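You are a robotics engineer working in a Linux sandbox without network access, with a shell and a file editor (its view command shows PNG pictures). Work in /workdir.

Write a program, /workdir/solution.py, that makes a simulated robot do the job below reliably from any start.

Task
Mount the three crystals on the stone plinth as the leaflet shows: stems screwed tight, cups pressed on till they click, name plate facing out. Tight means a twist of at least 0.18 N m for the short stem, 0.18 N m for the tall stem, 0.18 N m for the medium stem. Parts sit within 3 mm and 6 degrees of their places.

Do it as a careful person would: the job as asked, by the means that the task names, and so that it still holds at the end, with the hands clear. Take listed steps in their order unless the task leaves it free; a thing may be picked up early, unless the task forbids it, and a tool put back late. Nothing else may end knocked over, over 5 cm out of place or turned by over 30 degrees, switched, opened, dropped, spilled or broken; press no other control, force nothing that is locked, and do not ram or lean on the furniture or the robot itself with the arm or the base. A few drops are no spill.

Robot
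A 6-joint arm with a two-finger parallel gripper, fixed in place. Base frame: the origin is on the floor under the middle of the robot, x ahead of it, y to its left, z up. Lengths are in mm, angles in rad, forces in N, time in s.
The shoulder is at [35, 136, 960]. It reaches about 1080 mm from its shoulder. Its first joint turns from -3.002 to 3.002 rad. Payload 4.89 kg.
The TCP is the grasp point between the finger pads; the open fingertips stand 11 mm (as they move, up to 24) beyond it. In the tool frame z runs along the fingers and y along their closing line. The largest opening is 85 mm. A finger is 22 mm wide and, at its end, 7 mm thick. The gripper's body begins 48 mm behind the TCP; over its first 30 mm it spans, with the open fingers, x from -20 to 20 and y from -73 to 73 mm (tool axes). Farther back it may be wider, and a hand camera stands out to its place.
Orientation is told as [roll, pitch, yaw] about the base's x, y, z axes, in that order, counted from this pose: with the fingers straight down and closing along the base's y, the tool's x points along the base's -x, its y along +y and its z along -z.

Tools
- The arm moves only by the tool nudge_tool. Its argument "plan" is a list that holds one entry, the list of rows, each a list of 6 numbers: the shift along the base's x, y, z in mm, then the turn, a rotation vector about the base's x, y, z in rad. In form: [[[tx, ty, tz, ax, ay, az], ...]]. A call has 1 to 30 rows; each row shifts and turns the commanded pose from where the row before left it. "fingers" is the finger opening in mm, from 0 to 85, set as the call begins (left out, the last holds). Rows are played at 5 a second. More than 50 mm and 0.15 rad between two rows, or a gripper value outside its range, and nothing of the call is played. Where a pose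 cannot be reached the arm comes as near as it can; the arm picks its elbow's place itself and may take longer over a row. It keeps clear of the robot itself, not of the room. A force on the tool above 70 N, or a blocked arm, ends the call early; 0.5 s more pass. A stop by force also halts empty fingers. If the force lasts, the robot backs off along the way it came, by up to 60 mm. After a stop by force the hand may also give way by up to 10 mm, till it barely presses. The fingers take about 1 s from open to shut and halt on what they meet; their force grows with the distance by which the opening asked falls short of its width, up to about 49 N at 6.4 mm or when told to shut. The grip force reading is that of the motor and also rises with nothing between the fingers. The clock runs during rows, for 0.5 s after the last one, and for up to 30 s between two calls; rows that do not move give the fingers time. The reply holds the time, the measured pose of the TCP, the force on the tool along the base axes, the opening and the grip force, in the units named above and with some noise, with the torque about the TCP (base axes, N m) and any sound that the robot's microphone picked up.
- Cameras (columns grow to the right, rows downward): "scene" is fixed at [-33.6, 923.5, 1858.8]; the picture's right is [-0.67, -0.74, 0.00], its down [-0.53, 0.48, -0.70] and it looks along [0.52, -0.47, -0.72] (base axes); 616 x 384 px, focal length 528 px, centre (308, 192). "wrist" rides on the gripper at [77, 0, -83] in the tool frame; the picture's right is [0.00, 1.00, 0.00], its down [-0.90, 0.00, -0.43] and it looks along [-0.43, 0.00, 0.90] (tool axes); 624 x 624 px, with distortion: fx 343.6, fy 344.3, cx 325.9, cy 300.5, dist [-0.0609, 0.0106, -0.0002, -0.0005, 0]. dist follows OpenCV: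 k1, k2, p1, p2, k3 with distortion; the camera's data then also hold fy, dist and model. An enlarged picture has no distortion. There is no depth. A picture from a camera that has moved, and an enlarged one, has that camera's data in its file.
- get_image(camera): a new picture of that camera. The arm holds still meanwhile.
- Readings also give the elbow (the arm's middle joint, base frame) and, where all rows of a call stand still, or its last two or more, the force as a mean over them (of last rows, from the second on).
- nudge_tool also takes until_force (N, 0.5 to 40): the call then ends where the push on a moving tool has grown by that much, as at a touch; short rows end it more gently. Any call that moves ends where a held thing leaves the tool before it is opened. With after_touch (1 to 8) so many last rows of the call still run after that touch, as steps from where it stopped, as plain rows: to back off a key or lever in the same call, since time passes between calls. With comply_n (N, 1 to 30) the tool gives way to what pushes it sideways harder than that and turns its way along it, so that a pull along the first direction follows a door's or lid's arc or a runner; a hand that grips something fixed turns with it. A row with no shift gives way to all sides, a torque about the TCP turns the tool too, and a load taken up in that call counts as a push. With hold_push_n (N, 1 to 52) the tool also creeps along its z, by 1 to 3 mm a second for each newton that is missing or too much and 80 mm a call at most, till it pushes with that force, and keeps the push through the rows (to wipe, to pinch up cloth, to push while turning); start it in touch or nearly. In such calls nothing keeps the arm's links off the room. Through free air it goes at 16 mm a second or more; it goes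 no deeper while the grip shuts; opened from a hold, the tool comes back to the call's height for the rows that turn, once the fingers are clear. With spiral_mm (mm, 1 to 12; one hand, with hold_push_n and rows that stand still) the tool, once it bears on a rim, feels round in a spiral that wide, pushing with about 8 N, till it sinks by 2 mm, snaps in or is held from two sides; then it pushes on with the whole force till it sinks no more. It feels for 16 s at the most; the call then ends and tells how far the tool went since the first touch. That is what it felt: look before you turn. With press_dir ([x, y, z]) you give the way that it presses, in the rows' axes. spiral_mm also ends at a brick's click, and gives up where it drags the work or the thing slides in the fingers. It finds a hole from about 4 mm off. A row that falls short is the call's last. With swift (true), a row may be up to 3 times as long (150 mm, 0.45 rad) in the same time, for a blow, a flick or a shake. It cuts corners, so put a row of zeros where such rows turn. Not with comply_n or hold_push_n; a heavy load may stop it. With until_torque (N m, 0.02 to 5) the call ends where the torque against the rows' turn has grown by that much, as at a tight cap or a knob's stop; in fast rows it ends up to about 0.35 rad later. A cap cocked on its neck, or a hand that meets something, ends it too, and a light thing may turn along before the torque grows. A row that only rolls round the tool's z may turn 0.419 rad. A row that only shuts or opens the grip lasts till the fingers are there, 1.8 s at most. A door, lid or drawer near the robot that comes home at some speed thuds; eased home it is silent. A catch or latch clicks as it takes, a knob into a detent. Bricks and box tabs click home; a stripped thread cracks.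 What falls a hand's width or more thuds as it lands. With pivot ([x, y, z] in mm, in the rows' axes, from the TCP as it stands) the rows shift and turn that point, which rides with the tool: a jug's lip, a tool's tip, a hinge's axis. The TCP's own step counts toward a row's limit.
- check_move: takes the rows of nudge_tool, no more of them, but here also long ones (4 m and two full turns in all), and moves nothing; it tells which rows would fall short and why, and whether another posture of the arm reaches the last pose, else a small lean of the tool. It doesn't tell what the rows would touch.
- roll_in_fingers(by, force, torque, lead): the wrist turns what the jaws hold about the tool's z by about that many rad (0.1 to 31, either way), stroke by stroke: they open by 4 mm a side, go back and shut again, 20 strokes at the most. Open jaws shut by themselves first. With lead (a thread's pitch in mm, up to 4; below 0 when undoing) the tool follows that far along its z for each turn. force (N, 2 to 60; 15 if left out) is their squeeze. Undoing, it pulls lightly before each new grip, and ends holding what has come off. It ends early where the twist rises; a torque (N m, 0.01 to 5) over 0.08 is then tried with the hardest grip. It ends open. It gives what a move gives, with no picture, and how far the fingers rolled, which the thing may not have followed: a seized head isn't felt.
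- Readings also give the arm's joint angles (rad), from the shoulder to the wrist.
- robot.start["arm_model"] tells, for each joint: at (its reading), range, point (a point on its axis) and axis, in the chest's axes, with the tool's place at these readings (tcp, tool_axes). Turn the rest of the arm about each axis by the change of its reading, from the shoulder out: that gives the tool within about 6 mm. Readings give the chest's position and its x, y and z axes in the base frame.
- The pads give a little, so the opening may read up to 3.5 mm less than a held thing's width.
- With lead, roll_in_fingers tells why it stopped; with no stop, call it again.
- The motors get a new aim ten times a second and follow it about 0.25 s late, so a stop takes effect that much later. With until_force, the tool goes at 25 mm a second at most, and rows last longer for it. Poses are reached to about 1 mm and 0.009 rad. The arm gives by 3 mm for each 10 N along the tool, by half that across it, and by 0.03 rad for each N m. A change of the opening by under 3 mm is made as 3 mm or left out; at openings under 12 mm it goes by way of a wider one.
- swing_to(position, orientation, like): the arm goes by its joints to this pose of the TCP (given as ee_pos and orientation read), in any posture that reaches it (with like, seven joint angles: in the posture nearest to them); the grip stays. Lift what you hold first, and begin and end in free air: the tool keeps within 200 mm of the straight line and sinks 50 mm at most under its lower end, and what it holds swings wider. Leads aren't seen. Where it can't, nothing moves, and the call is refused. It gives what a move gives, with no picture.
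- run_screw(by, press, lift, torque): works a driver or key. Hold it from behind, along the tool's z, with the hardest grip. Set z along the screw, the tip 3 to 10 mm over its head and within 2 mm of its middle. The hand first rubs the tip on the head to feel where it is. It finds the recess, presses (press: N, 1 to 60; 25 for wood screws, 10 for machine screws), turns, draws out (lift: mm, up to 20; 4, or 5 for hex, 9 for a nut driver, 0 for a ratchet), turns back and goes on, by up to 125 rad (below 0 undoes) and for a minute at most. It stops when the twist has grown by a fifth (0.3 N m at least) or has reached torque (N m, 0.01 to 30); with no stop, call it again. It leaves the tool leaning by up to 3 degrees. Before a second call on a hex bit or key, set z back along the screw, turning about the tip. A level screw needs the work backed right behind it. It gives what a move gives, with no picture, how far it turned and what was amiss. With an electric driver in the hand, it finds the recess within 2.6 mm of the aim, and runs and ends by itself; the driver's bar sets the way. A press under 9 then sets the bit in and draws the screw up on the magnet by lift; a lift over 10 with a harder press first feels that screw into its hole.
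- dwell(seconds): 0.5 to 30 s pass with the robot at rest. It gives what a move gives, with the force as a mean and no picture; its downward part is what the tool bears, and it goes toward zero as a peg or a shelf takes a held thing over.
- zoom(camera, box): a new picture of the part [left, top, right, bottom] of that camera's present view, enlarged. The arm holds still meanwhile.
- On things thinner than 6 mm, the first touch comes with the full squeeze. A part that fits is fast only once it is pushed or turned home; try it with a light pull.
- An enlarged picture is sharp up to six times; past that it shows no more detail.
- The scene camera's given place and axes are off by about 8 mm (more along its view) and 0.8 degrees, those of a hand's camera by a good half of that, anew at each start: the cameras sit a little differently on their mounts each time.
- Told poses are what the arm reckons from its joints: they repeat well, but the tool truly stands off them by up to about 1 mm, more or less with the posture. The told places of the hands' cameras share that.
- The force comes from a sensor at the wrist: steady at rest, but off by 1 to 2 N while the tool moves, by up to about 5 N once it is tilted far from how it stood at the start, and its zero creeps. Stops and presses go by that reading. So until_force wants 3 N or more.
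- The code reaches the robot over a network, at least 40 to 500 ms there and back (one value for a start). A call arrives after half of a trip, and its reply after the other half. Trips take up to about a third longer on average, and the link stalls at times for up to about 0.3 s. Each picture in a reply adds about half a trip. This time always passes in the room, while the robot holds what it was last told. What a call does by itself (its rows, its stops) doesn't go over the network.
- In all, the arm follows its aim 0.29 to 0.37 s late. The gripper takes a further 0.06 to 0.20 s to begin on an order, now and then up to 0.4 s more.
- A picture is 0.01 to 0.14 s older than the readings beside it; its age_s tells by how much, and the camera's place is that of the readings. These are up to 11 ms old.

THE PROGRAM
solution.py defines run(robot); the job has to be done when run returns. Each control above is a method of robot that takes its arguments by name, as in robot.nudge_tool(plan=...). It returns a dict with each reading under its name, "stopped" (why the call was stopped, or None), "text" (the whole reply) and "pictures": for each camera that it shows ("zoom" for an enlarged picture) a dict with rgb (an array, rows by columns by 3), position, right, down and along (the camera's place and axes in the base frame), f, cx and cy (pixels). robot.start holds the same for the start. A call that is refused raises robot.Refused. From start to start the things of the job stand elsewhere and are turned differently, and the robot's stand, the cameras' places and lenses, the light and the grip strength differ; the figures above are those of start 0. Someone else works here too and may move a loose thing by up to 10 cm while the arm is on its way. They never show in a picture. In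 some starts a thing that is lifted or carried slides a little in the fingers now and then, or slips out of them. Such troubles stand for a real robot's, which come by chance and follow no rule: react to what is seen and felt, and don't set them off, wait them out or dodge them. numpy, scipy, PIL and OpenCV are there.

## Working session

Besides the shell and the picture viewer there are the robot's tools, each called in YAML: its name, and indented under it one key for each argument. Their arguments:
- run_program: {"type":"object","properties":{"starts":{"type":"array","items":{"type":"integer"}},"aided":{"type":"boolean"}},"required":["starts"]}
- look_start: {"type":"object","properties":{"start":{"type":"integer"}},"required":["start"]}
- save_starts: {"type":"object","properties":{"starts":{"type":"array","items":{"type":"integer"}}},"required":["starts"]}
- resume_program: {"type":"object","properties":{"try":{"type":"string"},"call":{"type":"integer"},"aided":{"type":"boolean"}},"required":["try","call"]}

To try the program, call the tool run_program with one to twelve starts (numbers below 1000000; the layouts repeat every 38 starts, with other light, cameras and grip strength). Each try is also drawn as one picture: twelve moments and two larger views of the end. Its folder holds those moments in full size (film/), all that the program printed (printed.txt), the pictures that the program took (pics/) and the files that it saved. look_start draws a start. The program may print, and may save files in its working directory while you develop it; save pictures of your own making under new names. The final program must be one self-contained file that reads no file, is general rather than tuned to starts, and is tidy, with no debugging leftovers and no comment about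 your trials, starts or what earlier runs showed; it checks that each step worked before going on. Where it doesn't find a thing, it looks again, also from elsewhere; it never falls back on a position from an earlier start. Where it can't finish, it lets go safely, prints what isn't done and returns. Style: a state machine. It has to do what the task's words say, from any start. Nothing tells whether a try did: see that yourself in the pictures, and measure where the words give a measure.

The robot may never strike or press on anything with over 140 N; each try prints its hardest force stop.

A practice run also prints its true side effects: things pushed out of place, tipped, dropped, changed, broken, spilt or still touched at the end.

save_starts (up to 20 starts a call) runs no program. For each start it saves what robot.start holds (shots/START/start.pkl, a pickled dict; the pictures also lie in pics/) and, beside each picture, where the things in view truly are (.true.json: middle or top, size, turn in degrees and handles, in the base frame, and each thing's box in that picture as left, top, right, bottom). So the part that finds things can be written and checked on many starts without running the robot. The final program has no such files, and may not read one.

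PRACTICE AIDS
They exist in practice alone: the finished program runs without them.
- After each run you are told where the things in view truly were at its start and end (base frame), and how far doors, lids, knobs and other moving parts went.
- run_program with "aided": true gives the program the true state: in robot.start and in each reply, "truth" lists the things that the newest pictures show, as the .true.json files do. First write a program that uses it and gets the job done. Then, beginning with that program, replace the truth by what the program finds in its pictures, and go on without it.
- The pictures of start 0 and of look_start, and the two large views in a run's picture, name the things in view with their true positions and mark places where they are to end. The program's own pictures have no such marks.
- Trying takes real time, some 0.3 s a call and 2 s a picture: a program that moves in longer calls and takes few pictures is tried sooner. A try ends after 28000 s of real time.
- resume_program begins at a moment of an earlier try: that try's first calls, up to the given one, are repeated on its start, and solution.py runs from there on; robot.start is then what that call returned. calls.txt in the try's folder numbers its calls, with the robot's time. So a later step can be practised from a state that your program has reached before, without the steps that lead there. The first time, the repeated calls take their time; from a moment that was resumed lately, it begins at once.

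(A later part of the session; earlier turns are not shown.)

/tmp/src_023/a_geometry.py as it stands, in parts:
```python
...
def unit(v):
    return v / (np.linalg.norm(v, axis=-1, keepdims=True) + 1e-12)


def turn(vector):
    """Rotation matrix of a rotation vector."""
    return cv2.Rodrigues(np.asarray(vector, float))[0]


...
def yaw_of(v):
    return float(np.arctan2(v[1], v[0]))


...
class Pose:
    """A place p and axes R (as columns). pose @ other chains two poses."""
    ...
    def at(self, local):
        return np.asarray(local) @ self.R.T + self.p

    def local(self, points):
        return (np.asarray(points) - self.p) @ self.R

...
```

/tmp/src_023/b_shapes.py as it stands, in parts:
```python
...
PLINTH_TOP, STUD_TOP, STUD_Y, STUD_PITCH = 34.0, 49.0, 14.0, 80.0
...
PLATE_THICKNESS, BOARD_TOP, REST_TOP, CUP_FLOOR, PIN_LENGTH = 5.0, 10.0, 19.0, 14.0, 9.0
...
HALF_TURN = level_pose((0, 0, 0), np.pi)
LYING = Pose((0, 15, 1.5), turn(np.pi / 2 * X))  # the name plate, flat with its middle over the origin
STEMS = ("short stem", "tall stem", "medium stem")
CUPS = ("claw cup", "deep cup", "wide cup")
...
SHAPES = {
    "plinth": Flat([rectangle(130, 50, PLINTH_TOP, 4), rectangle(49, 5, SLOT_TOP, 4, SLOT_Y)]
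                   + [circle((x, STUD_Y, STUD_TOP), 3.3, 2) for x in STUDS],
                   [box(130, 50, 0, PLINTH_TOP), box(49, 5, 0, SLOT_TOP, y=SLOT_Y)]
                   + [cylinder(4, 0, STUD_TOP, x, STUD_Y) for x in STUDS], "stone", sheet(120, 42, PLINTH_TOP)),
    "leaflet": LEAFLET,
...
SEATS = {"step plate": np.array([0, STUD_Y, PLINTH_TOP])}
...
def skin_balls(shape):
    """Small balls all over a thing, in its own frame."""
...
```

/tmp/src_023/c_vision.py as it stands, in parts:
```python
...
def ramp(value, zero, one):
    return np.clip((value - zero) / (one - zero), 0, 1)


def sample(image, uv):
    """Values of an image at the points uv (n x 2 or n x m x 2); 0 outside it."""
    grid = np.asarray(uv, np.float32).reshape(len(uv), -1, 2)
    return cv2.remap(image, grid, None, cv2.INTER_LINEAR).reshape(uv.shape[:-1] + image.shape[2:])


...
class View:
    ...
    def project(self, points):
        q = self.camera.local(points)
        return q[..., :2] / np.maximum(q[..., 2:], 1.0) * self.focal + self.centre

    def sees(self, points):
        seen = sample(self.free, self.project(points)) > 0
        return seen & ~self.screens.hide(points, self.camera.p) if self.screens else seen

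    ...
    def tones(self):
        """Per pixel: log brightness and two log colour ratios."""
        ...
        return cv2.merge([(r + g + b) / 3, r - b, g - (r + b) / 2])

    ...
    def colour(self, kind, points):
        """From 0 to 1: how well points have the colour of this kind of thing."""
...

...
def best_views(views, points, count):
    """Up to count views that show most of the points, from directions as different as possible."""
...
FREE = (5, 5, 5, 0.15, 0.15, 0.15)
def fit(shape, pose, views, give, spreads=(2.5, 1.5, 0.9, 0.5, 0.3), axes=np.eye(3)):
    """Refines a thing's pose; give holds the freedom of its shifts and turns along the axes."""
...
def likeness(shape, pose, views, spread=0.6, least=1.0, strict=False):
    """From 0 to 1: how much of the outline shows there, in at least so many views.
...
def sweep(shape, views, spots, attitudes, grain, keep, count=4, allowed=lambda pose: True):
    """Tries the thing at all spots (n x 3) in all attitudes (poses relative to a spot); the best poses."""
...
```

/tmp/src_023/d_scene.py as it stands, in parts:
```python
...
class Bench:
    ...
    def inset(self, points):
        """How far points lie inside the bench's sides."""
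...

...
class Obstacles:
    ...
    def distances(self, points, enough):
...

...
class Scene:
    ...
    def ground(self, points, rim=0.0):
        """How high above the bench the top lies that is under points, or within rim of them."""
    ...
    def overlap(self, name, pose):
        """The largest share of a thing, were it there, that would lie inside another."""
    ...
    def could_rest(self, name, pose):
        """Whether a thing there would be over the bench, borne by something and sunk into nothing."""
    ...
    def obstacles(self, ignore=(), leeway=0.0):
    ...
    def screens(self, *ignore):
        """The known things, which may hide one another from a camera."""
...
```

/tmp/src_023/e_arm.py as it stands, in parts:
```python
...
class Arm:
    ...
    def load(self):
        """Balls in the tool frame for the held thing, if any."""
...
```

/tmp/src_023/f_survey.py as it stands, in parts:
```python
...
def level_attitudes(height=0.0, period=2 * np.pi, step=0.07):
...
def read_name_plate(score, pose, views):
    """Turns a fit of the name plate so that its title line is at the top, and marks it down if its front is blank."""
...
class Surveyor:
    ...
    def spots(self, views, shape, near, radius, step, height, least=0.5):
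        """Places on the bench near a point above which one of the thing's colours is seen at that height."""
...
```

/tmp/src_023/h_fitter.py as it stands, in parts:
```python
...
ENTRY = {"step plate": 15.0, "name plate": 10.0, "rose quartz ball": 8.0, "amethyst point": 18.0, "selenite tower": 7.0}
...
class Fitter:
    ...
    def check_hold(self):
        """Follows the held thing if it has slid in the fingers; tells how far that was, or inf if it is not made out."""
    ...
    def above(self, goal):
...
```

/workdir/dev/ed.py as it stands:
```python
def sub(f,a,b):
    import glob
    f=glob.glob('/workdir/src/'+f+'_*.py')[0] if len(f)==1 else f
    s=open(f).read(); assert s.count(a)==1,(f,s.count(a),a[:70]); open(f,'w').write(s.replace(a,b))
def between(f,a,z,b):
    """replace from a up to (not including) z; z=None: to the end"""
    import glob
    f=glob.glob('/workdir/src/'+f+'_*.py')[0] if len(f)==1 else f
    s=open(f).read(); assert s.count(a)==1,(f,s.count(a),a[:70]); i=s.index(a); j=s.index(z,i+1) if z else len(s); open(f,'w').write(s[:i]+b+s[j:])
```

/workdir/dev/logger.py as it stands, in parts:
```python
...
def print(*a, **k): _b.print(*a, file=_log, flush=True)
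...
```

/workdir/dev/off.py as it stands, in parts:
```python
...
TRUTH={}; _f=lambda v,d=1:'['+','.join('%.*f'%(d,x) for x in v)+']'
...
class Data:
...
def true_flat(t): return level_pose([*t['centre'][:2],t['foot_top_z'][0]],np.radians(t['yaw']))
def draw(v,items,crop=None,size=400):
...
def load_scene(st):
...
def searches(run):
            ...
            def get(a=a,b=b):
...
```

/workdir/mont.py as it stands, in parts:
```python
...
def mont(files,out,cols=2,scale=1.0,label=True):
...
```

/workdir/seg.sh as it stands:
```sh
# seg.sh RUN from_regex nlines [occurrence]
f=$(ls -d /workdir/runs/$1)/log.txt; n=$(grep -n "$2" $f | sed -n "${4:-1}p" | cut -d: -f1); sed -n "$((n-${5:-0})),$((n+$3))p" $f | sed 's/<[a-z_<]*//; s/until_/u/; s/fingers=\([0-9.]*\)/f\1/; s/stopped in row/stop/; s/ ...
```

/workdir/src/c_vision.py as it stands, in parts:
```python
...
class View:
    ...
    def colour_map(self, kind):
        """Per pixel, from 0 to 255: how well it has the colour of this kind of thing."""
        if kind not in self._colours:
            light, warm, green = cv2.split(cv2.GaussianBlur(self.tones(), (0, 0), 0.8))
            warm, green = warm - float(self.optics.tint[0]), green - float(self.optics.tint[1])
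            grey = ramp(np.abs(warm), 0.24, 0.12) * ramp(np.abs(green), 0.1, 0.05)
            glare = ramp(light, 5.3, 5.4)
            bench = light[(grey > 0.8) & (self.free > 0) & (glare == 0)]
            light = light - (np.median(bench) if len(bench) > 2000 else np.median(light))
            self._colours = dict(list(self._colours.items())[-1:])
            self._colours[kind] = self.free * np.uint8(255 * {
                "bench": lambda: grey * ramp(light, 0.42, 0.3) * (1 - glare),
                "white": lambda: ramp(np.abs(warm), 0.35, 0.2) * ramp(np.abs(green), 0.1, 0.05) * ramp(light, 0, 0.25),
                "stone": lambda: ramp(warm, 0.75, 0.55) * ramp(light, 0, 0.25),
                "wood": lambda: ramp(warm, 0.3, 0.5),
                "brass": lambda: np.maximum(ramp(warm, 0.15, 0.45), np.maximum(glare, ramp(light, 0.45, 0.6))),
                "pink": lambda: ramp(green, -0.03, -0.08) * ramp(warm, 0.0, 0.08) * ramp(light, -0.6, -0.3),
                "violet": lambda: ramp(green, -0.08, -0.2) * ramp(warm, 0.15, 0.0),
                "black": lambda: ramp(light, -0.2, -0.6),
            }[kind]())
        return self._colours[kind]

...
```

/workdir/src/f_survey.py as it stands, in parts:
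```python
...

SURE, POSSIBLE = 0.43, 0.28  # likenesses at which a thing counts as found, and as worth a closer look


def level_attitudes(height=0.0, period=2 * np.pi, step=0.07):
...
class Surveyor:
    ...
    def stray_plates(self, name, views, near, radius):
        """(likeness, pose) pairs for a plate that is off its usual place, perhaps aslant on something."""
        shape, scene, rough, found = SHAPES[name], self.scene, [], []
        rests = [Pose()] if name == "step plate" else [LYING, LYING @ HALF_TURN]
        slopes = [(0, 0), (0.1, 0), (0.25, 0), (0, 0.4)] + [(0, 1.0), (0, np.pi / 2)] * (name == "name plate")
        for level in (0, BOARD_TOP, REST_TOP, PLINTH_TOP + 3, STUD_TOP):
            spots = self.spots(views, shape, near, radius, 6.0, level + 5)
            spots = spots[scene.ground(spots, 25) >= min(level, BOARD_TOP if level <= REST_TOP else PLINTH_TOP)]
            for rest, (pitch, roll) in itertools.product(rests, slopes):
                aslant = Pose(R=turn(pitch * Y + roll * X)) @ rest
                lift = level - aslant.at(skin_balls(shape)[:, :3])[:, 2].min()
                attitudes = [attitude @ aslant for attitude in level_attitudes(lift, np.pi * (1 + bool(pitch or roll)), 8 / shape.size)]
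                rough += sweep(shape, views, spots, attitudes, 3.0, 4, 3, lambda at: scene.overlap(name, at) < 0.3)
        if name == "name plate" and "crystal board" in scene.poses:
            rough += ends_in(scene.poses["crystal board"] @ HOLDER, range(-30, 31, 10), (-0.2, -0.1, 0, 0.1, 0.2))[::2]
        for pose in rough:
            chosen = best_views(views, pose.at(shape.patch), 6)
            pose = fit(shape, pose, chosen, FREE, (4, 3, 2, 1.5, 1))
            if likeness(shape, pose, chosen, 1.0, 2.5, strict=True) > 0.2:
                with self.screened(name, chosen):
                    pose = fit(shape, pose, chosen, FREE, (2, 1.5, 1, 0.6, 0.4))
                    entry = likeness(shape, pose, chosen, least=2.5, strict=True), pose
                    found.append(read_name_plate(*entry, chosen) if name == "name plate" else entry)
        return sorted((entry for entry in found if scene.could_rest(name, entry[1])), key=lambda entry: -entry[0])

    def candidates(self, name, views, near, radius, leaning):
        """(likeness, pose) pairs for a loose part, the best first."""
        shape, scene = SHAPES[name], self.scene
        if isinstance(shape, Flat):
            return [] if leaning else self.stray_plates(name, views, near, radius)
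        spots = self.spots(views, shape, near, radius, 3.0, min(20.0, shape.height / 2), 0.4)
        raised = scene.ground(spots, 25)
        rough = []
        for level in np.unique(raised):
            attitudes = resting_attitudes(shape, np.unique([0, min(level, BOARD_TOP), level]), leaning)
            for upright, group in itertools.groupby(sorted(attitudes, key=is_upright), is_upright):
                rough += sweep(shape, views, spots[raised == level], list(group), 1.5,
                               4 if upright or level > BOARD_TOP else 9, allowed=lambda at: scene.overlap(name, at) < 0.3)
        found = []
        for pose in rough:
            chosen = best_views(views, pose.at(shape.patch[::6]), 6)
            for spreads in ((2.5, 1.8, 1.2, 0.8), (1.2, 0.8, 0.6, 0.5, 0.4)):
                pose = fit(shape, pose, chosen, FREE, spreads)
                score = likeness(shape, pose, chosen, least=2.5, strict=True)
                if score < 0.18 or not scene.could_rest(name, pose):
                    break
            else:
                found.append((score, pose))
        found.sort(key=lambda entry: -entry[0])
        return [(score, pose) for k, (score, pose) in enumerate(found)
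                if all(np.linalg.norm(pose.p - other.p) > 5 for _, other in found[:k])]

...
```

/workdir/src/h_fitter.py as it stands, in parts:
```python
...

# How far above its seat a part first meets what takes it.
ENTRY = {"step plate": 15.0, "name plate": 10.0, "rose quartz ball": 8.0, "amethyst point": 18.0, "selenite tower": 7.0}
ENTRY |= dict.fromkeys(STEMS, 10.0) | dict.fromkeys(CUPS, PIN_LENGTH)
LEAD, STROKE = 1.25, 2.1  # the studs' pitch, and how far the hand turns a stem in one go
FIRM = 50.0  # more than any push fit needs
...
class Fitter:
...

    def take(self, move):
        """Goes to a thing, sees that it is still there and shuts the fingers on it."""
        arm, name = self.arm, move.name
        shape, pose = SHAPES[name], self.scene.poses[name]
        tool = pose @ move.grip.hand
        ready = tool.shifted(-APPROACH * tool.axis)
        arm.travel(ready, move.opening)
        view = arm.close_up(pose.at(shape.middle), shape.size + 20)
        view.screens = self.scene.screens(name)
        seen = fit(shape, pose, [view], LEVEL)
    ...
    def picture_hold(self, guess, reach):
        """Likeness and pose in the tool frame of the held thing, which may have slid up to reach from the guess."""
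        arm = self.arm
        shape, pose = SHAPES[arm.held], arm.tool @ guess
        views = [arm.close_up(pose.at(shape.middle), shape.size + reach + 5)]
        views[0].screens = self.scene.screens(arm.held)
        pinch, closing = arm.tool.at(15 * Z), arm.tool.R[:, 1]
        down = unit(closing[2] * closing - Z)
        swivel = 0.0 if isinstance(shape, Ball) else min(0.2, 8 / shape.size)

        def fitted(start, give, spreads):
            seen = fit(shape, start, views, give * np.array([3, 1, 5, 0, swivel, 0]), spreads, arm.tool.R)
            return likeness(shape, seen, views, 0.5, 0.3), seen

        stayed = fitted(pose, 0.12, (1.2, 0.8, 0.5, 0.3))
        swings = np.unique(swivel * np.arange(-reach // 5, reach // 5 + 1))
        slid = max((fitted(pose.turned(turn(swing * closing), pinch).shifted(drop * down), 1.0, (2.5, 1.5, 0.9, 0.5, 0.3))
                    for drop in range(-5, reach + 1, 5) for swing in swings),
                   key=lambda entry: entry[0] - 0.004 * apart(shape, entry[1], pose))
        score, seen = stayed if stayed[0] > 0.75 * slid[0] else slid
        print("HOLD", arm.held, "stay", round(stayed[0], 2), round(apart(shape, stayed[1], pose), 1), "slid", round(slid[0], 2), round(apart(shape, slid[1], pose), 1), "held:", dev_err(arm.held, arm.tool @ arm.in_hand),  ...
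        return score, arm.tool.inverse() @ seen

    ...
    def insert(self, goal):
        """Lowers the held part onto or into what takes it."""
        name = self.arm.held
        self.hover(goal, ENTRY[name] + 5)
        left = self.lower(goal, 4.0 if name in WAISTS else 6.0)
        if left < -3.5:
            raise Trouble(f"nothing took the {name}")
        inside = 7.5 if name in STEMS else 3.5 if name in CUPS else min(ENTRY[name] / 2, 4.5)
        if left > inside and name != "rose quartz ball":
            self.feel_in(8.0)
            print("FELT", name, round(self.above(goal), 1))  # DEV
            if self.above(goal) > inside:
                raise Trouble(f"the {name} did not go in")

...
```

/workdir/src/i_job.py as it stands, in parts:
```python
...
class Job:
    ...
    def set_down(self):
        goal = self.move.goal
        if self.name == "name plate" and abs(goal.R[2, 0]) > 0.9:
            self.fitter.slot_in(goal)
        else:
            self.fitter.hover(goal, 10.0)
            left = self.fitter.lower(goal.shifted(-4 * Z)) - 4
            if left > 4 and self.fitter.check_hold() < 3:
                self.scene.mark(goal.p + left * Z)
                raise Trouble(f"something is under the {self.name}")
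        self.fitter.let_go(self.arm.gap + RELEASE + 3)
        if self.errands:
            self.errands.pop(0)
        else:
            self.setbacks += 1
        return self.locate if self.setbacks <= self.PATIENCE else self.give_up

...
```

```bash
cd /workdir && grep -E "^(LOWERED|FELT) name" runs/023*/log.txt | cut -c10-; cat dev/o9.py; grep -n -E "^PARTS|^== search" runs/023_start13/log.txt | head -40 | cut -c1-220; cat src/d_scene.py
```

```text
start1/log.txt:LOWERED name plate 3.9
start1/log.txt:LOWERED name plate 3.6
start1/log.txt:LOWERED name plate 7.3
start1/log.txt:LOWERED name plate -0.2
start12/log.txt:LOWERED name plate 0.6
start13/log.txt:LOWERED name plate 0.0
start3/log.txt:LOWERED name plate -0.4
start5/log.txt:LOWERED name plate 0.3
start6/log.txt:LOWERED name plate -0.1
start7/log.txt:LOWERED name plate -0.3
start9/log.txt:LOWERED name plate -4.2
start9/log.txt:LOWERED name plate -6.2
start9/log.txt:LOWERED name plate 18.0
start9/log.txt:LOWERED name plate 2.3
start9/log.txt:LOWERED name plate -6.3
start9/log.txt:LOWERED name plate 3.7
exec(open('/workdir/dev/off.py').read())
import builtins
run=sys.argv[1]; last=None
for a,g in searches(run):
    n=a['name']
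    if not n: continue
    J,V,after=g(); c=tuple(TRUTH[n]['centre'])
    if c==last and len(sys.argv)<3: continue
    last=c; J.scene.poses.pop(n,None); t=time.time(); out=[]
    print=lambda *x,**k: out.append(' '.join(map(str,x))) if x[0] in('PARTS','FLAT') else None
    J.surveyor.read_bench(V)
    builtins.print(run[4:],a['n'],n,np.round(c),n in J.scene.poses and dev_err(n,J.scene.poses[n]),' '.join(out).replace('np.float64','')[-70:],'%.0fs'%(time.time()-t),flush=True)
22:== search None (call 20, cpu 2, real 36)
62:PARTS {'shor': 0.32, 'tall': 0.46, 'medi': 0.45, 'claw': 0.46, 'deep': 0.56, 'wide': 0.5, 'rose': 0.0, 'amet': 0.6, 'sele': 0.52}
778:== search rose quartz ball (call 528, cpu 130, real 1732)
831:PARTS {'rose': 0.0}
835:== search rose quartz ball (call 558, cpu 136, real 1770)
888:PARTS {'rose': 0.0}
892:== search rose quartz ball (call 588, cpu 141, real 1810)
945:PARTS {'rose': 0.0}
949:== search rose quartz ball (call 618, cpu 147, real 1855)
1002:PARTS {'rose': 0.0}
1006:== search rose quartz ball (call 648, cpu 152, real 1898)
1059:PARTS {'rose': 0.0}
1063:== search rose quartz ball (call 678, cpu 158, real 1948)
1108:PARTS {'rose': 0.0}
1112:== search rose quartz ball (call 708, cpu 161, real 1985)
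1165:PARTS {'rose': 0.0}
1169:== search rose quartz ball (call 738, cpu 167, real 2021)
1222:PARTS {'rose': 0.0}
1226:== search rose quartz ball (call 768, cpu 172, real 2059)
1279:PARTS {'rose': 0.0}
1283:== search rose quartz ball (call 798, cpu 178, real 2098)
1336:PARTS {'rose': 0.0}
1340:== search rose quartz ball (call 828, cpu 184, real 2140)
1393:PARTS {'rose': 0.0}
1397:== search rose quartz ball (call 858, cpu 190, real 2188)
1450:PARTS {'rose': 0.0}
1454:== search rose quartz ball (call 888, cpu 197, real 2236)
1507:PARTS {'rose': 0.0}
1511:== search rose quartz ball (call 918, cpu 204, real 2273)
1564:PARTS {'rose': 0.82}
1697:== search selenite tower (call 1019, cpu 217, real 2397)
1754:PARTS {'sele': 0.52}
1832:== search name plate (call 1099, cpu 233, real 2499)
1889:PARTS {'name': 0.69}
1990:== search name plate (call 1191, cpu 298, real 2702)
2047:PARTS {'name': 0.45}
2069:== search name plate (call 1239, cpu 356, real 2822)
2126:PARTS {'name': 0.5}
2141:== search name plate (call 1281, cpu 410, real 2932)
2198:PARTS {'name': 0.37}
# ---------------------------------------------------------------- the bench and what is on it

def solid_distances(points, frames, solids):
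    """Signed distance of each point to each solid; frames holds the axes of each solid."""
    q = np.abs((points - solids[:, None, :3]) @ frames).swapaxes(0, 1)
    is_round = solids[:, 6] > 0
    q[:, is_round, 0] = np.hypot(q[:, is_round, 0], q[:, is_round, 1])
    q[:, is_round, 1] = 0
    q -= solids[:, 3:6]
    return np.linalg.norm(np.maximum(q, 0), axis=2) + np.minimum(q.max(2), 0)


def distances_to(name, pose, points):
    return solid_distances(pose.local(points), np.eye(3), SHAPES[name].solids).min(1)


def shared(name, pose, other, there):
    """The share of the smaller of two things that lies inside the other."""
    if np.linalg.norm(pose.at(SHAPES[name].middle) - there.at(SHAPES[other].middle)) > SHAPES[name].size + SHAPES[other].size:
        return 0.0
    return max(np.mean(distances_to(other, there, pose.at(SHAPES[name].patch)) < 0.5),
               np.mean(distances_to(name, pose, there.at(SHAPES[other].patch)) < 0.5))


def mosaic(views, points, kind):
    """Mean of a colour's map over the views at a grid of points, and how many views see each."""
    total, count = np.zeros((2, *points.shape[:-1]))
    for view in views:
        seen = view.sees(points)
        total += seen * view.colour(kind, points)
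        count += seen
    return total / np.maximum(count, 1), count


def grid(frame, xs, ys):
    x, y = np.meshgrid(xs, ys, indexing="ij")
    return frame.at(np.stack([x, y, np.zeros(x.shape)], axis=2))


def upper_end(values):
    """Where values thin out most sharply, near their highest."""
    highest = np.percentile(values, 99.7)
    counts, borders = np.histogram(values, 34, (highest - 140, highest + 30))
    return borders[1 + np.argmin(np.diff(ndimage.gaussian_filter1d(counts.astype(float), 1.5, mode="nearest")))]


class Bench:
    """The bench top: a frame whose x leads away from the robot, and its bounds in that frame."""

    def __init__(self, frame, low, high):
        self.frame, self.low, self.high = frame, np.array(low), np.array(high)

    @classmethod
    def seen_in(cls, views, optics, near):
        """Learns the tint of the grey top and finds its sides."""
        steps = np.arange(-1300, 1300, 5.0)
        frame = level_pose((near[0], near[1], BENCH_HEIGHT), 0)
        points = grid(frame, steps, steps)
        inner = points[180:-180, 180:-180]
        tones = np.vstack([sample(view.tones(), view.project(inner))[view.sees(inner)] for view in views])
        counts, borders = np.histogram(tones[:, 1], 45, (-0.45, 0.45))
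        common = borders[np.argmax(ndimage.gaussian_filter1d(counts, 1.5))] + 0.01
        optics.tint = np.median(tones[np.abs(tones[:, 1] - common) < 0.06, 1:], axis=0)
        labels, _ = ndimage.label(ndimage.binary_opening(mosaic(views, points, "bench")[0] > 0.6, iterations=2))
        sizes = np.bincount(labels.ravel())[1:]
        if not len(sizes) or sizes.max() < 6000:
            raise Trouble("the bench is not in view")
        top = labels == 1 + sizes.argmax()
        rim = points[top & ~ndimage.binary_erosion(top)]

        def straightness(yaw):
            return np.square(np.unique(np.floor(rim @ heading(yaw) / 8), return_counts=True)[1]).sum()

        frame = level_pose(frame.p, max(yaw_of(near) + np.arange(-1.3, 1.3, 0.004), key=straightness))
        spread = frame.local(points[top]).T[:2]
        return cls(frame, [-upper_end(-values) - 12 for values in spread], [upper_end(values) + 12 for values in spread])

    @property
    def level(self):
        return self.frame.p[2]

    def inset(self, points):
        """How far points lie inside the bench's sides."""
        q = self.frame.local(points)[..., :2]
        return np.minimum(q - self.low, self.high - q).min(-1)

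    def solids(self, leeway=0.0):
        """The top, and walls taken to stand behind it and at its ends, leeway away."""
        (x, y), (hx, hy) = (self.high + self.low) / 2, (self.high - self.low) / 2
        walls = [box(100, 3000, -700, 2000, x + hx + leeway + 100, y)]
        walls += [box(3000, 100, -700, 2000, x, y + side * (hy + leeway + 100)) for side in (-1, 1)]
        return np.array([box(hx + 10, hy, -100, 0, x, y), *walls])


class Obstacles:
    """Solids in the base frame, from groups (pose, solids)."""

    def __init__(self, groups):
        self.frames = np.concatenate([np.tile(pose.R, (len(solids), 1, 1)) for pose, solids in groups])
        self.solids = np.vstack([np.column_stack([pose.at(solids[:, :3]), solids[:, 3:]]) for pose, solids in groups])

    def distances(self, points, enough):
        middle = points.mean(0, keepdims=True)
        spread = np.linalg.norm(points - middle, axis=1).max()
        near = solid_distances(middle, self.frames, self.solids)[0] < spread + enough
        return solid_distances(points, self.frames[near], self.solids[near]).min(1, initial=enough)

    def gap(self, *bodies, enough=40.0):
        """The least gap to any of the bodies' balls."""
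        for balls in bodies:
            enough = min(enough, np.min(self.distances(balls[:, :3], enough + balls[:, 3].max()) - balls[:, 3]))
        return enough

    def hide(self, points, eye):
        """Which points cannot be seen from the eye."""
        rays = points[:, None] + unit(eye - points)[:, None] * np.linspace(2.0, 8.0, 10)[:, None] ** 2
        return (self.distances(rays.reshape(-1, 3), 0.0) < -0.5).reshape(len(points), -1).any(1)


class Scene:
    """Where things are believed to be, and how far a body stays from them."""

    def __init__(self):
        self.bench = None
        self.poses = {}
        self.mounted = []
        self.clutter = np.zeros((0, 7))

    @property
    def due(self):
        """The next part in the leaflet's order."""
        return next((name for name in SEATS if name not in self.mounted), None)

    @contextlib.contextmanager
    def supposing(self, poses):
        """Lets things stand elsewhere for a while, to plan ahead."""
        real = self.poses
        self.poses = real | poses
        try:
            yield
        finally:
            self.poses = real

    def seats(self, name):
        """The poses in which a part is rightly mounted."""
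        count = {"name plate": 1, "step plate": 2}.get(name, 24)
        return [self.poses["plinth"] @ level_pose(SEATS[name], 2 * np.pi * k / count) for k in range(count)]

    def misfit(self, name, pose):
        """How far a part there is from its seat: sideways, upward and in angle."""
        there = self.poses["plinth"].inverse() @ pose
        x, y, z = there.p - SEATS[name]
        yaw = {"name plate": yaw_of(there.R[:, 0]), "step plate": wrapped(yaw_of(there.R[:, 0]), np.pi)}.get(name, 0.0)
        return np.hypot(x, y), z, np.hypot(angle_between(there.axis, Z), yaw)

    def move_plinth(self, pose, riders=()):
        """Notes where the plinth is; what is mounted on it has gone along."""
        change = pose @ self.poses["plinth"].inverse()
        for name in {"plinth", *self.mounted, *riders}:
            self.place(name, change @ self.poses[name])

    def mark(self, point):
        """Notes that something unnamed reaches up to this point."""
        x, y, z = self.bench.frame.local(point)
        self.clutter = np.vstack([self.clutter, box(15, 15, 0, max(z, 5.0), x, y)])

    def place(self, name, pose):
        """Notes where a thing is; it is no longer part of the unnamed clutter."""
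        self.poses[name] = pose
        if len(self.clutter):
            feet = self.bench.frame.at(self.clutter[:, :3] * [1, 1, 0])
            top = pose.at(skin_balls(SHAPES[name])[:, :3])[:, 2].max() - self.bench.level
            self.clutter = self.clutter[distances_to(name, pose, feet + 10 * Z)
                                        > np.where(2 * self.clutter[:, 2] > top + 45, 14, 34)]

    def sight(self, point, eye):
        """How freely the line of sight to a point passes the things round it, up to 15 mm."""
        along = point + np.arange(30, 200, 12.0)[:, None] * unit(eye - point)
        return min([15.0] + [distances_to(name, pose, along).min() for name, pose in self.poses.items()
                             if 12 < np.linalg.norm(pose.at(SHAPES[name].middle) - point) < SHAPES[name].size + 150])

    def ground(self, points, rim=0.0):
        """How high above the bench the top lies that is under points, or within rim of them."""
        heights = np.zeros(np.shape(points)[:-1])
        for name in TOPS.keys() & self.poses.keys():
            over = np.all(np.abs(self.poses[name].local(points)[..., :2]) < SHAPES[name].solids[0, 3:5] + rim, axis=-1)
            heights = np.maximum(heights, over * TOPS[name])
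        return heights

    def free_round(self, points, ignored, heights=(5, 22)):
        """How far the nearest thing is from each of some places, at these heights above the bench."""
        gaps = []
        for height in heights:
            there = points * [1, 1, 0] + (self.bench.level + height) * Z
            gaps += [distances_to(name, pose, there) for name, pose in self.poses.items() if name != ignored]
            gaps.append(solid_distances(self.bench.frame.local(there), np.eye(3), self.clutter).min(1, initial=999) - 15)
        return np.min(gaps, axis=0)

    def overlap(self, name, pose):
        """The largest share of a thing, were it there, that would lie inside another."""
        return max((shared(name, pose, other, there) for other, there in self.poses.items() if other != name), default=0)

    def could_rest(self, name, pose):
        """Whether a thing there would be over the bench, borne by something and sunk into nothing."""
        gap = self.obstacles((name,)).gap(moved_balls(pose, skin_balls(SHAPES[name])))
        return -7 < gap < 3 and self.overlap(name, pose) < 0.12 and self.bench.inset(pose.at(SHAPES[name].middle)) > 12

    def obstacles(self, ignore=(), leeway=0.0):
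        groups = [(pose, SHAPES[name].solids) for name, pose in self.poses.items() if name not in ignore]
        if self.bench:
            groups += [(self.bench.frame, self.bench.solids(leeway)), (self.bench.frame, self.clutter)]
        if "leaflet" not in self.poses:
            groups.append((Pose(), np.array([box(3000, 3000, 0, BENCH_HEIGHT + 280)])))
        return Obstacles(groups)

    def screens(self, *ignore):
        """The known things, which may hide one another from a camera."""
        return Obstacles([(self.bench.frame, self.clutter[:0])]
                         + [(pose, SHAPES[name].solids) for name, pose in self.poses.items() if name not in ignore])
```

```bash
cd /workdir && export OMP_NUM_THREADS=1 OPENBLAS_NUM_THREADS=1 && cat > /tmp/a.py <<'E'
exec(open('/workdir/dev/off.py').read())
S=list(searches('023_start13'))
ims=[]
for a,g in (S[1],S[14],S[17]):
    J,V,after=g(); n=a['name']; c=np.array(TRUTH[n]['centre']); b=J.scene.bench
    print(a['n'],n,c,'inset',b.inset(c),b.low,b.high,np.degrees(yaw_of(b.frame.R[:,0])),b.frame.local(c))
    for v in V:
        if v.sees(c[None])[0]:
            print(v.k,v.project(c),[round(float(v.colour(k,c[None])[0]),2) for k in ('pink','black','brass')],sample(v.tones(),v.project(c[None])),J.arm.optics.tint)
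            if len(ims)<18: ims.append(draw(v,[],(c,70),200))
    print(len(J.surveyor.spots(V,SHAPES[n],c,30,3.0,20,0.4)))
mont(ims,'/tmp/m.png',6)
E
timeout 300 python /tmp/a.py
```

```text
528 rose quartz ball [ 245. -527.  764.] inset 12.340108993758435 [-195.81 -603.82] [ 503.51 1216.15] -44.95774066457733 [-183.47  -24.45   24.1 ]
123 [416.71 220.12] [1.0, 0.0, 0.34] [[ 5.05  0.54 -0.14]] [0.28 0.03]
125 [139.71 144.79] [1.0, 0.0, 0.06] [[ 5.18  0.46 -0.07]] [0.28 0.03]
126 [325.7   85.05] [1.0, 0.0, 0.27] [[ 5.09  0.51 -0.13]] [0.28 0.03]
128 [-0.35  5.86] [0.65, 0.0, 0.18] [[ 3.34  0.34 -0.1 ]] [0.28 0.03]
215
918 rose quartz ball [ 245. -527.  764.] inset 12.340108993758435 [-195.81 -603.82] [ 503.51 1216.15] -44.95774066457733 [-183.47  -24.45   24.1 ]
383 [304.51   8.67] [1.0, 0.0, 0.3] [[ 5.07  0.53 -0.13]] [0.28 0.03]
384 [505.13 156.16] [1.0, 0.0, 0.28] [[ 5.15  0.44 -0.07]] [0.28 0.03]
385 [ 12.33 155.64] [1.0, 0.0, 0.02] [[ 5.09  0.44 -0.07]] [0.28 0.03]
386 [264.35 292.45] [1.0, 0.0, 0.38] [[ 5.1   0.55 -0.16]] [0.28 0.03]
388 [ 64.75 397.91] [1.0, 0.0, 0.24] [[ 5.2   0.5  -0.15]] [0.28 0.03]
226
1191 name plate [ 258. -816.  755.] inset 225.74235465883032 [-195.81 -603.82] [ 503.51 1216.15] -44.95774066457733 [  29.93 -219.76   15.1 ]
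509 [384.35 406.18] [0.0, 1.0, 0.0] [[4.15 0.27 0.01]] [0.28 0.03]
510 [364.37 374.3 ] [0.0, 0.45, 0.79] [[4.39 0.67 0.07]] [0.28 0.03]
511 [330.83 439.17] [0.0, 0.55, 1.0] [[4.18 0.85 0.12]] [0.28 0.03]
513 [350.55 395.78] [0.0, 1.0, 0.0] [[3.86 0.35 0.05]] [0.28 0.03]
514 [610.57 474.33] [0.0, 0.29, 0.0] [[4.27 0.31 0.03]] [0.28 0.03]
515 [118.22 474.73] [0.0, 0.87, 0.0] [[4.24 0.3  0.01]] [0.28 0.03]
516 [411.21 562.38] [0.0, 0.42, 1.0] [[4.33 0.82 0.11]] [0.28 0.03]
524 [ 47.62 399.25] [0.0, 0.63, 1.0] [[4.28 0.95 0.15]] [0.28 0.03]
526 [259.1 306.2] [0.0, 0.42, 1.0] [[4.27 0.9  0.15]] [0.28 0.03]
528 [497.4  200.17] [0.0, 0.51, 0.59] [[4.2  0.61 0.05]] [0.28 0.03]
529 [  4.57 199.66] [0.0, 0.78, 0.64] [[4.2  0.63 0.07]] [0.28 0.03]
531 [327.8  79.9] [0.0, 1.0, 0.0] [[4.   0.29 0.  ]] [0.28 0.03]
132
```

View /tmp/m.png

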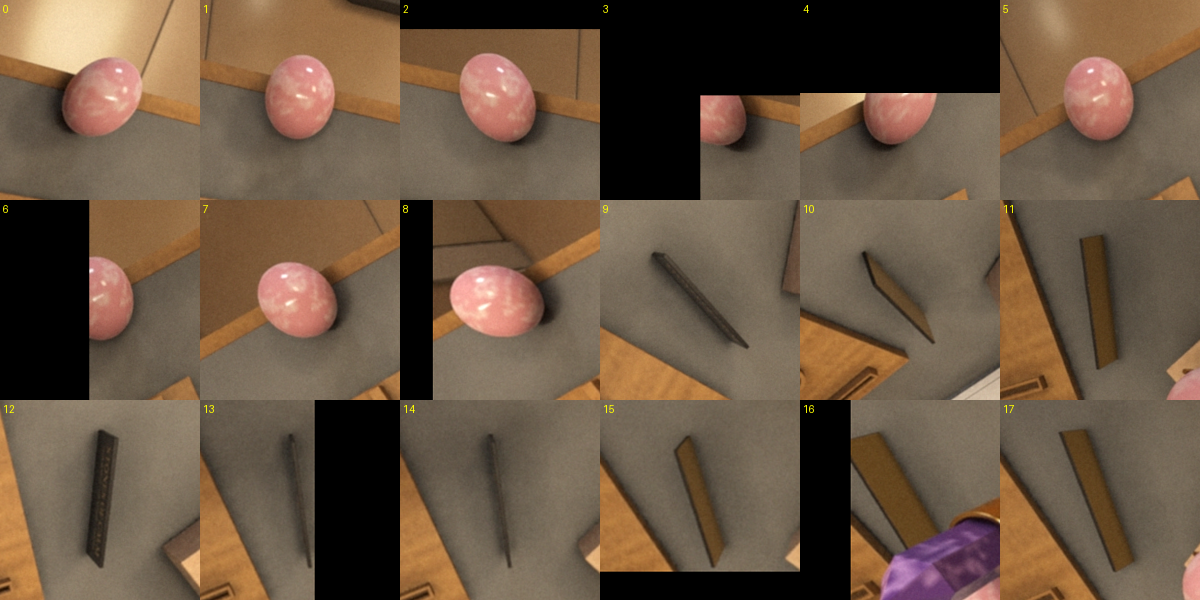

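```bash
cd /workdir && grep -n -A48 "^class Flat" src/b_shapes.py; grep -n -E "^(LYING|HOLDER|HALF_TURN|TOPS|SEATS)" -A1 src/b_shapes.py; grep -n "name plate" src/b_shapes.py; export OMP_NUM_THREADS=1 OPENBLAS_NUM_THREADS=1 && cat > /tmp/a.py <<'E'
exec(open('/workdir/dev/off.py').read())
S=list(searches('023_start13'))
a,g=S[17]
J,V,after=g(); n=a['name']; c=np.array(TRUTH[n]['centre']); sh=SHAPES[n]; T=true_flat(TRUTH[n])
J.scene.poses.pop(n,None)
ch=best_views(V,T.at(sh.patch),6); print([v.k for v in ch])
p=fit(sh,T,ch,FREE,(2,1,0.6,0.4)); print('truth',likeness(sh,p,ch,least=2.5,strict=True),read_name_plate(1,p,ch)[0],J.scene.could_rest(n,p))
spots=J.surveyor.spots(V,sh,J.scene.poses['plinth'].p,620,6.0,5); print(len(spots),np.sort(np.linalg.norm((spots-c)[:,:2],axis=1))[:5])
for rest in (LYING,LYING@HALF_TURN):
    aslant=Pose(R=turn(np.pi/2*X))@rest; print(aslant.p,aslant.R)
E
timeout 300 python /tmp/a.py
```

```text
60:class Flat(Shape):
61-    """A thing that stands level and shows the same edges from anywhere above."""
62-
63-    def __init__(self, edges, solids, colour, patch):
64-        self.edges = np.vstack(edges)
65-        self.solids = np.array(solids, float)
66-        self.colour = colour
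67-        self.patch = np.array(patch, float)
68-        self.middle = self.patch.mean(0)
69-        self.size = self.radius = np.linalg.norm(self.edges[:, :3] - self.middle, axis=1).max()
70-
71-    def outline(self, eye):
72-        return self.edges
73-
74-
75-class NamePlate(Flat):
76-    """A thin plate on its long edge. Its black front looks toward -y; its back is brass."""
77-
78-    def __init__(self, hx, hy, height):
79-        sides = []
80-        for a, b, c in ((X, Y, Z), (Y, Z, X), (Z, X, Y)):
81-            for u, v in itertools.product((-b, b), (-c, c)):
82-                ends = (np.array([-a, a]) + u + v + Z) * [hx, hy, height / 2]
83-                sides.append((*ends, (u, v)))
84-        self.facets = Facets(sides, 2)
85-        super().__init__([self.facets.edges], [box(hx, hy, 0, height)], "black",
86-                         [(x, 0, height / 2 + z) for x, z, _ in sheet(hx - 3, height / 2 - 3, 0)])
87-
88-    def outline(self, eye):
89-        return self.facets.outline(eye)
90-
91-    def colour_from(self, eye):
92-        return "brass" if unit(eye)[1] > 0.1 else "black"
93-
94-
95-class Turned(Shape):
96-    """A solid of revolution about z, given by its profile (radius, height) from the foot up."""
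97-
98-    STEP = 1.6
99-    symmetry = None
100-
101-    def __init__(self, profile, solids, colour):
102-        self.profile = np.array(profile, float)
103-        self.solids = np.array(solids, float)
104-        self.colour = colour
105-        self.radius, self.height = self.profile.max(0)
106-        self.middle = self.height / 2 * Z
107-        self.size = np.hypot(self.radius, self.height / 2)
108-        section = np.zeros((int(4 * self.height) + 9, int(8 * self.radius) + 17), np.uint8)
228:HOLDER_Y = 75.0
229:HOLDER = Pose((0, HOLDER_Y, BOARD_TOP))
230:HALF_TURN = level_pose((0, 0, 0), np.pi)
231:LYING = Pose((0, 15, 1.5), turn(np.pi / 2 * X))  # the name plate, flat with its middle over the origin
232-STEMS = ("short stem", "tall stem", "medium stem")
--
236:TOPS = {"peg board": BOARD_TOP, "crystal board": BOARD_TOP, "plate rest": BOARD_TOP, "plinth": PLINTH_TOP + 3}
237-PEGS = list(itertools.product((-35, 35), (-65, 0, 65)))
--
279:SEATS = {"step plate": np.array([0, STUD_Y, PLINTH_TOP])}
280:SEATS |= {name: np.array([x, STUD_Y, PLINTH_TOP + PLATE_THICKNESS]) for name, x in zip(STEMS, STUDS)}
281:SEATS |= {name: SEATS[under] + (SHAPES[under].height - PIN_LENGTH) * Z for name, under in zip(CUPS, STEMS)}
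282:SEATS |= {name: SEATS[under] + CUP_FLOOR * Z for name, under in zip(CRYSTALS, CUPS)}
283:SEATS["rose quartz ball"] += 2 * Z  # the ball rests on the prongs
284:SEATS["name plate"] = np.array([0, SLOT_Y, PLINTH_TOP])
285-
231:LYING = Pose((0, 15, 1.5), turn(np.pi / 2 * X))  # the name plate, flat with its middle over the origin
262:    "name plate": NamePlate(45, 1.5, 30),
284:SEATS["name plate"] = np.array([0, SLOT_Y, PLINTH_TOP])
[528, 513, 524, 510, 515, 511]
truth 0.5849296400384609 0.7631490185382213 True
6570 [3.2  4.14 4.6  5.3  8.44]
[ 0.  -1.5 15. ] [[ 1.  0.  0.]
 [ 0. -1. -0.]
 [ 0.  0. -1.]]
[ 0.  -1.5 15. ] [[-1. -0.  0.]
 [-0.  1. -0.]
 [ 0. -0. -1.]]
```

```bash
cd /workdir && export OMP_NUM_THREADS=1 OPENBLAS_NUM_THREADS=1 && cat > /tmp/a.py <<'E'
exec(open('/workdir/dev/off.py').read())
S=list(searches('023_start13'))
for a,g in (S[17],S[18],S[19]):
  J,V,after=g(); n=a['name']; c=np.array(TRUTH[n]['centre']); shape=sh=SHAPES[n]; T=true_flat(TRUTH[n]); scene=J.scene
  J.scene.poses.pop(n,None)
  spots=J.surveyor.spots(V,sh,J.scene.poses['plinth'].p,620,6.0,5)
  for filt in (0,1):
   if filt: spots=spots[scene.obstacles((n,)).distances(spots+5*Z,5.0)>0] if 0 else spots[scene.screens(n).distances(spots+5*Z,5.0)>0]
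   for rest in (LYING,):
    aslant=Pose(R=turn(np.pi/2*X))@rest
    lift = 0 - aslant.at(skin_balls(shape)[:, :3])[:, 2].min()
    attitudes = [attitude @ aslant for attitude in level_attitudes(lift, np.pi * 2, 8 / shape.size)]
    t=time.time(); R=sweep(shape, V, spots, attitudes, 3.0, 12, 3, lambda at: scene.overlap(n, at) < 0.3)
    print(a['n'],len(spots),len(attitudes),[(int(np.linalg.norm(p.at(sh.middle)-c)),int(scene.bench.inset(p.p))) for p in R],round(time.time()-t,1))
E
timeout 300 python /tmp/a.py
```

```text
1191 6570 38 [(634, 9), (338, 3), (280, 3), (325, 3), (263, 3), (304, 3), (561, 9), (245, 3), (528, 9), (501, 9), (656, 9), (410, 3)] 0.9
1191 2765 38 [(320, 9), (338, 3), (280, 3), (325, 3), (334, 9), (279, 9), (295, 9), (263, 3), (304, 3), (245, 3), (264, 9), (356, 3)] 0.5
1239 6162 38 [(281, 3), (263, 3), (430, 3), (292, 3), (304, 3), (477, 3), (498, 3), (410, 3), (623, 9), (642, 3), (442, 9), (245, 3)] 0.9
1239 2254 38 [(281, 3), (263, 3), (430, 3), (292, 3), (222, 3), (304, 3), (287, 9), (477, 3), (275, 9), (227, 3), (498, 3), (233, 3)] 0.5
1281 6581 38 [(300, 3), (611, 9), (477, 3), (430, 3), (410, 3), (312, 3), (498, 3), (528, 9), (453, 9), (277, 3), (670, 3), (339, 3)] 0.9
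1281 2639 38 [(300, 3), (542, 3), (477, 3), (400, 3), (430, 3), (225, 3), (312, 3), (498, 3), (561, 9), (580, 3), (229, 3), (614, 3)] 0.5
```

```bash
cd /workdir && export OMP_NUM_THREADS=1 OPENBLAS_NUM_THREADS=1 && ls scenes | wc -l; cat > /tmp/a.py <<'E'
exec(open('/workdir/dev/off.py').read())
import json
out=[]
for st in range(38):
    try: sc,arm=load_scene(st)
    except Exception as e: continue
    T={}
    for f in glob.glob(f'/workdir/shots/{st}/pics/*.true.json'):
        d=json.load(open(f)); d=d if isinstance(d,list) else d.get('things') or d.get('truth')
        for t in d: T[t['name']]=t
    for n in SEATS:
        c=np.array(T[n]['centre']) if n in T else sc.poses[n].at(SHAPES[n].middle) if n in sc.poses else None
        if c is not None: out.append((round(float(sc.bench.inset(c))),st,n))
print(sorted(out)[:25])
E
timeout 300 python /tmp/a.py
```

```text
13
[(11, 10, 'short stem'), (12, 13, 'rose quartz ball'), (16, 8, 'short stem'), (16, 30, 'amethyst point'), (31, 20, 'amethyst point'), (32, 14, 'tall stem'), (38, 37, 'rose quartz ball'), (39, 37, 'deep cup'), (42, 0, 'short stem'), (45, 30, 'deep cup'), (46, 14, 'short stem'), (46, 19, 'wide cup'), (47, 19, 'selenite tower'), (48, 13, 'selenite tower'), (50, 12, 'medium stem'), (52, 8, 'tall stem'), (52, 13, 'deep cup'), (53, 30, 'short stem'), (57, 10, 'deep cup'), (57, 19, 'deep cup'), (58, 11, 'rose quartz ball'), (58, 12, 'amethyst point'), (64, 0, 'claw cup'), (65, 30, 'medium stem'), (66, 8, 'claw cup')]
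```

```bash
cd /workdir && cat > /tmp/e.py <<'E'
exec(open('/workdir/dev/ed.py').read())
sub('b','''        return "brass" if unit(eye)[1] > 0.1 else "black"''','''        facing = unit(eye - self.middle)[1]
        return "brass" if facing > 0.1 else "black" if facing < -0.1 else "gloss"''')
sub('b','''Its black front looks toward -y; its back is brass."""''','''Its black front looks toward -y; its back is brass and its rim glossy."""''')
sub('c','''                "black": lambda: ramp(light, -0.2, -0.6),
''','''                "black": lambda: ramp(light, -0.2, -0.6),
                "gloss": lambda: np.maximum(ramp(light, -0.2, -0.6), ramp(warm, 0.4, 0.25)),
''')
sub('d','self.bench.inset(pose.at(SHAPES[name].middle)) > 12','self.bench.inset(pose.at(SHAPES[name].middle)) > 0')
sub('f','''            spots = spots[scene.ground(spots, 25) >= min(level, BOARD_TOP if level <= REST_TOP else PLINTH_TOP)]
''','''            spots = spots[(scene.ground(spots, 25) >= min(level, BOARD_TOP if level <= REST_TOP else PLINTH_TOP))
                          & (scene.ground(spots, -15) <= level) & (scene.bench.inset(spots) > RIM)]
''')
sub('f','''        raised = scene.ground(spots, 25)
        rough = []
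        for level in np.unique(raised):
''','''        raised, outer = scene.ground(spots, 25), scene.bench.inset(spots) < RIM
        rough = []
        for level, at_rim in set(zip(raised, outer)):
''')
sub('f','''spots[raised == level], list(group), 1.5,
                               4 if upright or level > BOARD_TOP else 9, allowed=''','''spots[(raised == level) & (outer == at_rim)], list(group), 1.5,
                               4 if upright or level > BOARD_TOP else 9, allowed=''')
sub('f','''worth a closer look
''','''worth a closer look
RIM = 20.0  # the bench's wooden rim, which looks much like brass, is searched apart
''')
sub('h','''        shape, pose = SHAPES[arm.held], arm.tool @ guess
''','''        if self.edge_on:
            return 0.0, guess
        shape, pose = SHAPES[arm.held], arm.tool @ guess
''')
sub('h','''    def take(self, move):
''','''    @property
    def edge_on(self):
        """Whether a plate is held by its faces. The camera sees only its rim then, which does not show a slide."""
        return self.arm.gap < 6

    def take(self, move):
''')
sub('h','''        inside = 7.5 if name in STEMS else 3.5 if name in CUPS else min(ENTRY[name] / 2, 4.5)
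        if left > inside and''','''        if left > INSIDE[name] and''')
sub('h','''self.above(goal) > inside:''','''self.above(goal) > INSIDE[name]:''')
sub('h','''# How far above its seat a part first meets what takes it.
''','''# How far above its seat a part first meets what takes it, and below which it has found its way in.
''')
sub('h','''LEAD, STROKE =''','''INSIDE = {"step plate": 4.5, "name plate": 6.5, "rose quartz ball": 4.0, "amethyst point": 4.5, "selenite tower": 3.5}
INSIDE |= dict.fromkeys(STEMS, 7.5) | dict.fromkeys(CUPS, 3.5)
LEAD, STROKE =''')
sub('i','if left > 4 and self.fitter.check_hold() < 3:','if left > (8 if self.fitter.edge_on else 4) and self.fitter.check_hold() < 3:')
E
python /tmp/e.py; W=170 ./seg.sh 023_start7 'not fast yet' 42 1 22 | grep -v -E "look_round|^#.*push_home"; W=170 ./seg.sh 023_start3 'plinth is not where' 3 1 5; grep -h "^PLINTH" runs/023*/log.txt | awk '{print $2,$3}' | sort -n | head -12 | tr '\n' ';'
```

```text
PUSH 0.3 16.6 
PUSH 0.3 19.0 
PUSH 0.3 21.0 
PUSH 0.4 24.6 
PUSH 0.4 26.5 
PUSH 0.5 30.2 
PUSH 1.4 30.9 
PUSH 2.5 31.3 
PUSH 4.0 31.4 
PUSH 5.6 31.1 
#525 fingers 1 f59.6| [798.4,218.5,872.7] [0.000,-0.051,0.511] F[-0.4,-0.1,0.1] M[0.01,-0.10,0.01] g59.6/0 
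#526 let_go 5 | [796.3,217.5,917.5] [0.000,-0.051,0.511] F[-0.4,-0.7,-0.6] M[0.09,-0.06,-0.01] g59.6/0 
Setback: the wide cup is not fast yet.
== recover wide cup (call 526, cpu 127, real 1895)
== locate wide cup (call 526, cpu 127, real 1895)
#527 travel 10 f85.0| [856.0,174.3,990.9] [0.515,-0.246,0.772] F[-2.5,-0.5,-0.3] M[0.04,-0.29,-0.20] g85.1/0 
#529 travel 13 | [714.4,242.2,981.7] [-0.642,-0.363,1.286] F[0.7,0.6,0.8] M[-0.09,0.12,-0.09] g85.1/0 
#531 travel 11 | [782.1,321.7,967.1] [-0.267,0.434,1.350] F[1.0,0.8,0.3] M[-0.12,0.09,-0.08] g85.1/0 
INSPECT wide cup 0.78 [-0.4 -0.2  1.6] err[-0.6,-0.4,-1.8] tilt 0/0
== decide wide cup (call 532, cpu 128, real 1905)
MISFIT wide cup 0.4 1.6 0.0
MISFIT wide cup 0.4 1.6 0.0
== press wide cup (call 532, cpu 128, real 1905)
#533 travel 10 f0.0| [798.3,217.8,929.2] [-0.005,0.000,0.777] F[-0.9,-0.1,0.7] M[-0.02,-0.16,0.04] g0.0/32 
#534 settle 2 | [798.7,218.9,929.4] [-0.005,0.000,0.777] F[-0.9,-0.5,0.5] M[0.06,-0.14,0.03] g0.0/32 
#535 press_with_tips 25 uforce=5.0| [799.0,218.6,887.0] [-0.005,0.000,0.777] F[-0.1,-0.2,1.6] M[0.04,-0.07,0.02] g0.0/34 stop 25: touch
TIPS [ 0.2 -0.1  1.6]
PUSH 0.0 0.0 
PUSH 0.0 2.2 
PUSH 0.1 4.5 
PUSH 0.2 7.5 
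PUSH 0.2 9.6 
PUSH 0.2 11.5 
PUSH 0.3 15.0 
PUSH 0.4 17.1 
PUSH 0.4 20.7 
PUSH 0.5 22.8 
PUSH 0.5 26.1 
PUSH 0.5 28.5 
PUSH 0.5 30.4 
#700 pic185 picture_hold
HOLD selenite tower stay 0.56 0.6 slid 0.58 2.0 held: err[-0.2,0.4,-0.3] tilt 0/0 seen: err[0.4,0.8,-0.8] tilt 0/0
== insert selenite tower (call 700, cpu 134, real 2158)
#701 pic186 plinth_in_place
PLINTH 0.52 4.2 err[0.2,0.7,0.0] tilt 0/0 yaw+0.2
Setback: the plinth is not where it was.
== recover selenite tower (call 701, cpu 134, real 2160)
#702 pic187 picture_hold
HOLD selenite tower stay 0.57 0.6 slid 0.59 2.0 held: err[-0.2,0.4,-0.3] tilt 0/0 seen: err[0.4,0.8,-0.8] tilt 0/0
0.45 1.0;0.52 4.2;0.53 1.0;0.54 0.5;0.54 1.1;0.55 0.6;0.55 0.9;0.59 0.4;0.6 0.4;0.62 0.2;0.62 0.2;0.62 0.2;
```

```bash
cd /workdir && export OMP_NUM_THREADS=1 OPENBLAS_NUM_THREADS=1 && (timeout 550 python dev/o9.py 023_start13 > /tmp/o1.txt 2>&1 &  timeout 550 python dev/o9.py 022_start1 > /tmp/o2.txt 2>&1; wait); cat /tmp/o1.txt /tmp/o2.txt | cut -c1-200
```

```text
start13 528 rose quartz ball [ 245. -527.  764.] err[-1.0,-0.1,0.9] tilt 0/0 peg board [] FLAT step plate [] FLAT plate rest [] PARTS {'rose': 0.8} 5s
start13 1019 selenite tower [  40. -792.  774.] err[-0.1,-0.6,0.5] tilt 1/0 eg board [] FLAT step plate [] FLAT plate rest [] PARTS {'sele': 0.52} 10s
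start13 1099 name plate [ 332. -863.  741.] err[-333.8,-212.8,14.0] tilt 152/90 yaw+141.4 eg board [] FLAT step plate [] FLAT plate rest [] PARTS {'name': 0.48} 49s
start13 1191 name plate [ 258. -816.  755.] err[181.8,88.2,28.4] tilt 116/0 yaw-51.3 eg board [] FLAT step plate [] FLAT plate rest [] PARTS {'name': 0.45} 51s
start1 69 step plate [ 591. -260.  761.] err[0.4,0.6,0.6] tilt 0/0 yaw+179.8 5, 0.5, 0.5, 0.46, 0.42, 0.39, 0.36, 0.36] FLAT plate rest [] PARTS {} 3s
start1 124 step plate [ 623. -268.  755.] err[0.1,1.4,-2.1] tilt 18/25 yaw+179.6  0.39, 0.39, 0.35, 0.34, 0.34] FLAT plate rest [] PARTS {'step': 0.66} 18s
start1 220 step plate [ 377. -659.  748.] err[0.8,0.5,-0.1] tilt 4/3 yaw-0.3 , 0.37, 0.26, 0.25, 0.22, 0.19] FLAT plate rest [] PARTS {'step': 0.7} 18s
start1 424 name plate [ 390. -667.  741.] err[89.3,136.2,24.1] tilt 0/90 yaw+0.7 rd [] FLAT peg board [] FLAT step plate [] FLAT plate rest [] PARTS {} 2s
start1 530 name plate [ 501. -517.  794.] err[561.5,448.5,-50.0] tilt 81/90 yaw-5.2 eg board [] FLAT step plate [] FLAT plate rest [] PARTS {'name': 0.54} 46s
start1 811 name plate [ 481. -516.  797.] err[0.3,0.7,0.1] tilt 105/105 yaw-0.0 eg board [] FLAT step plate [] FLAT plate rest [] PARTS {'name': 0.73} 44s
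```

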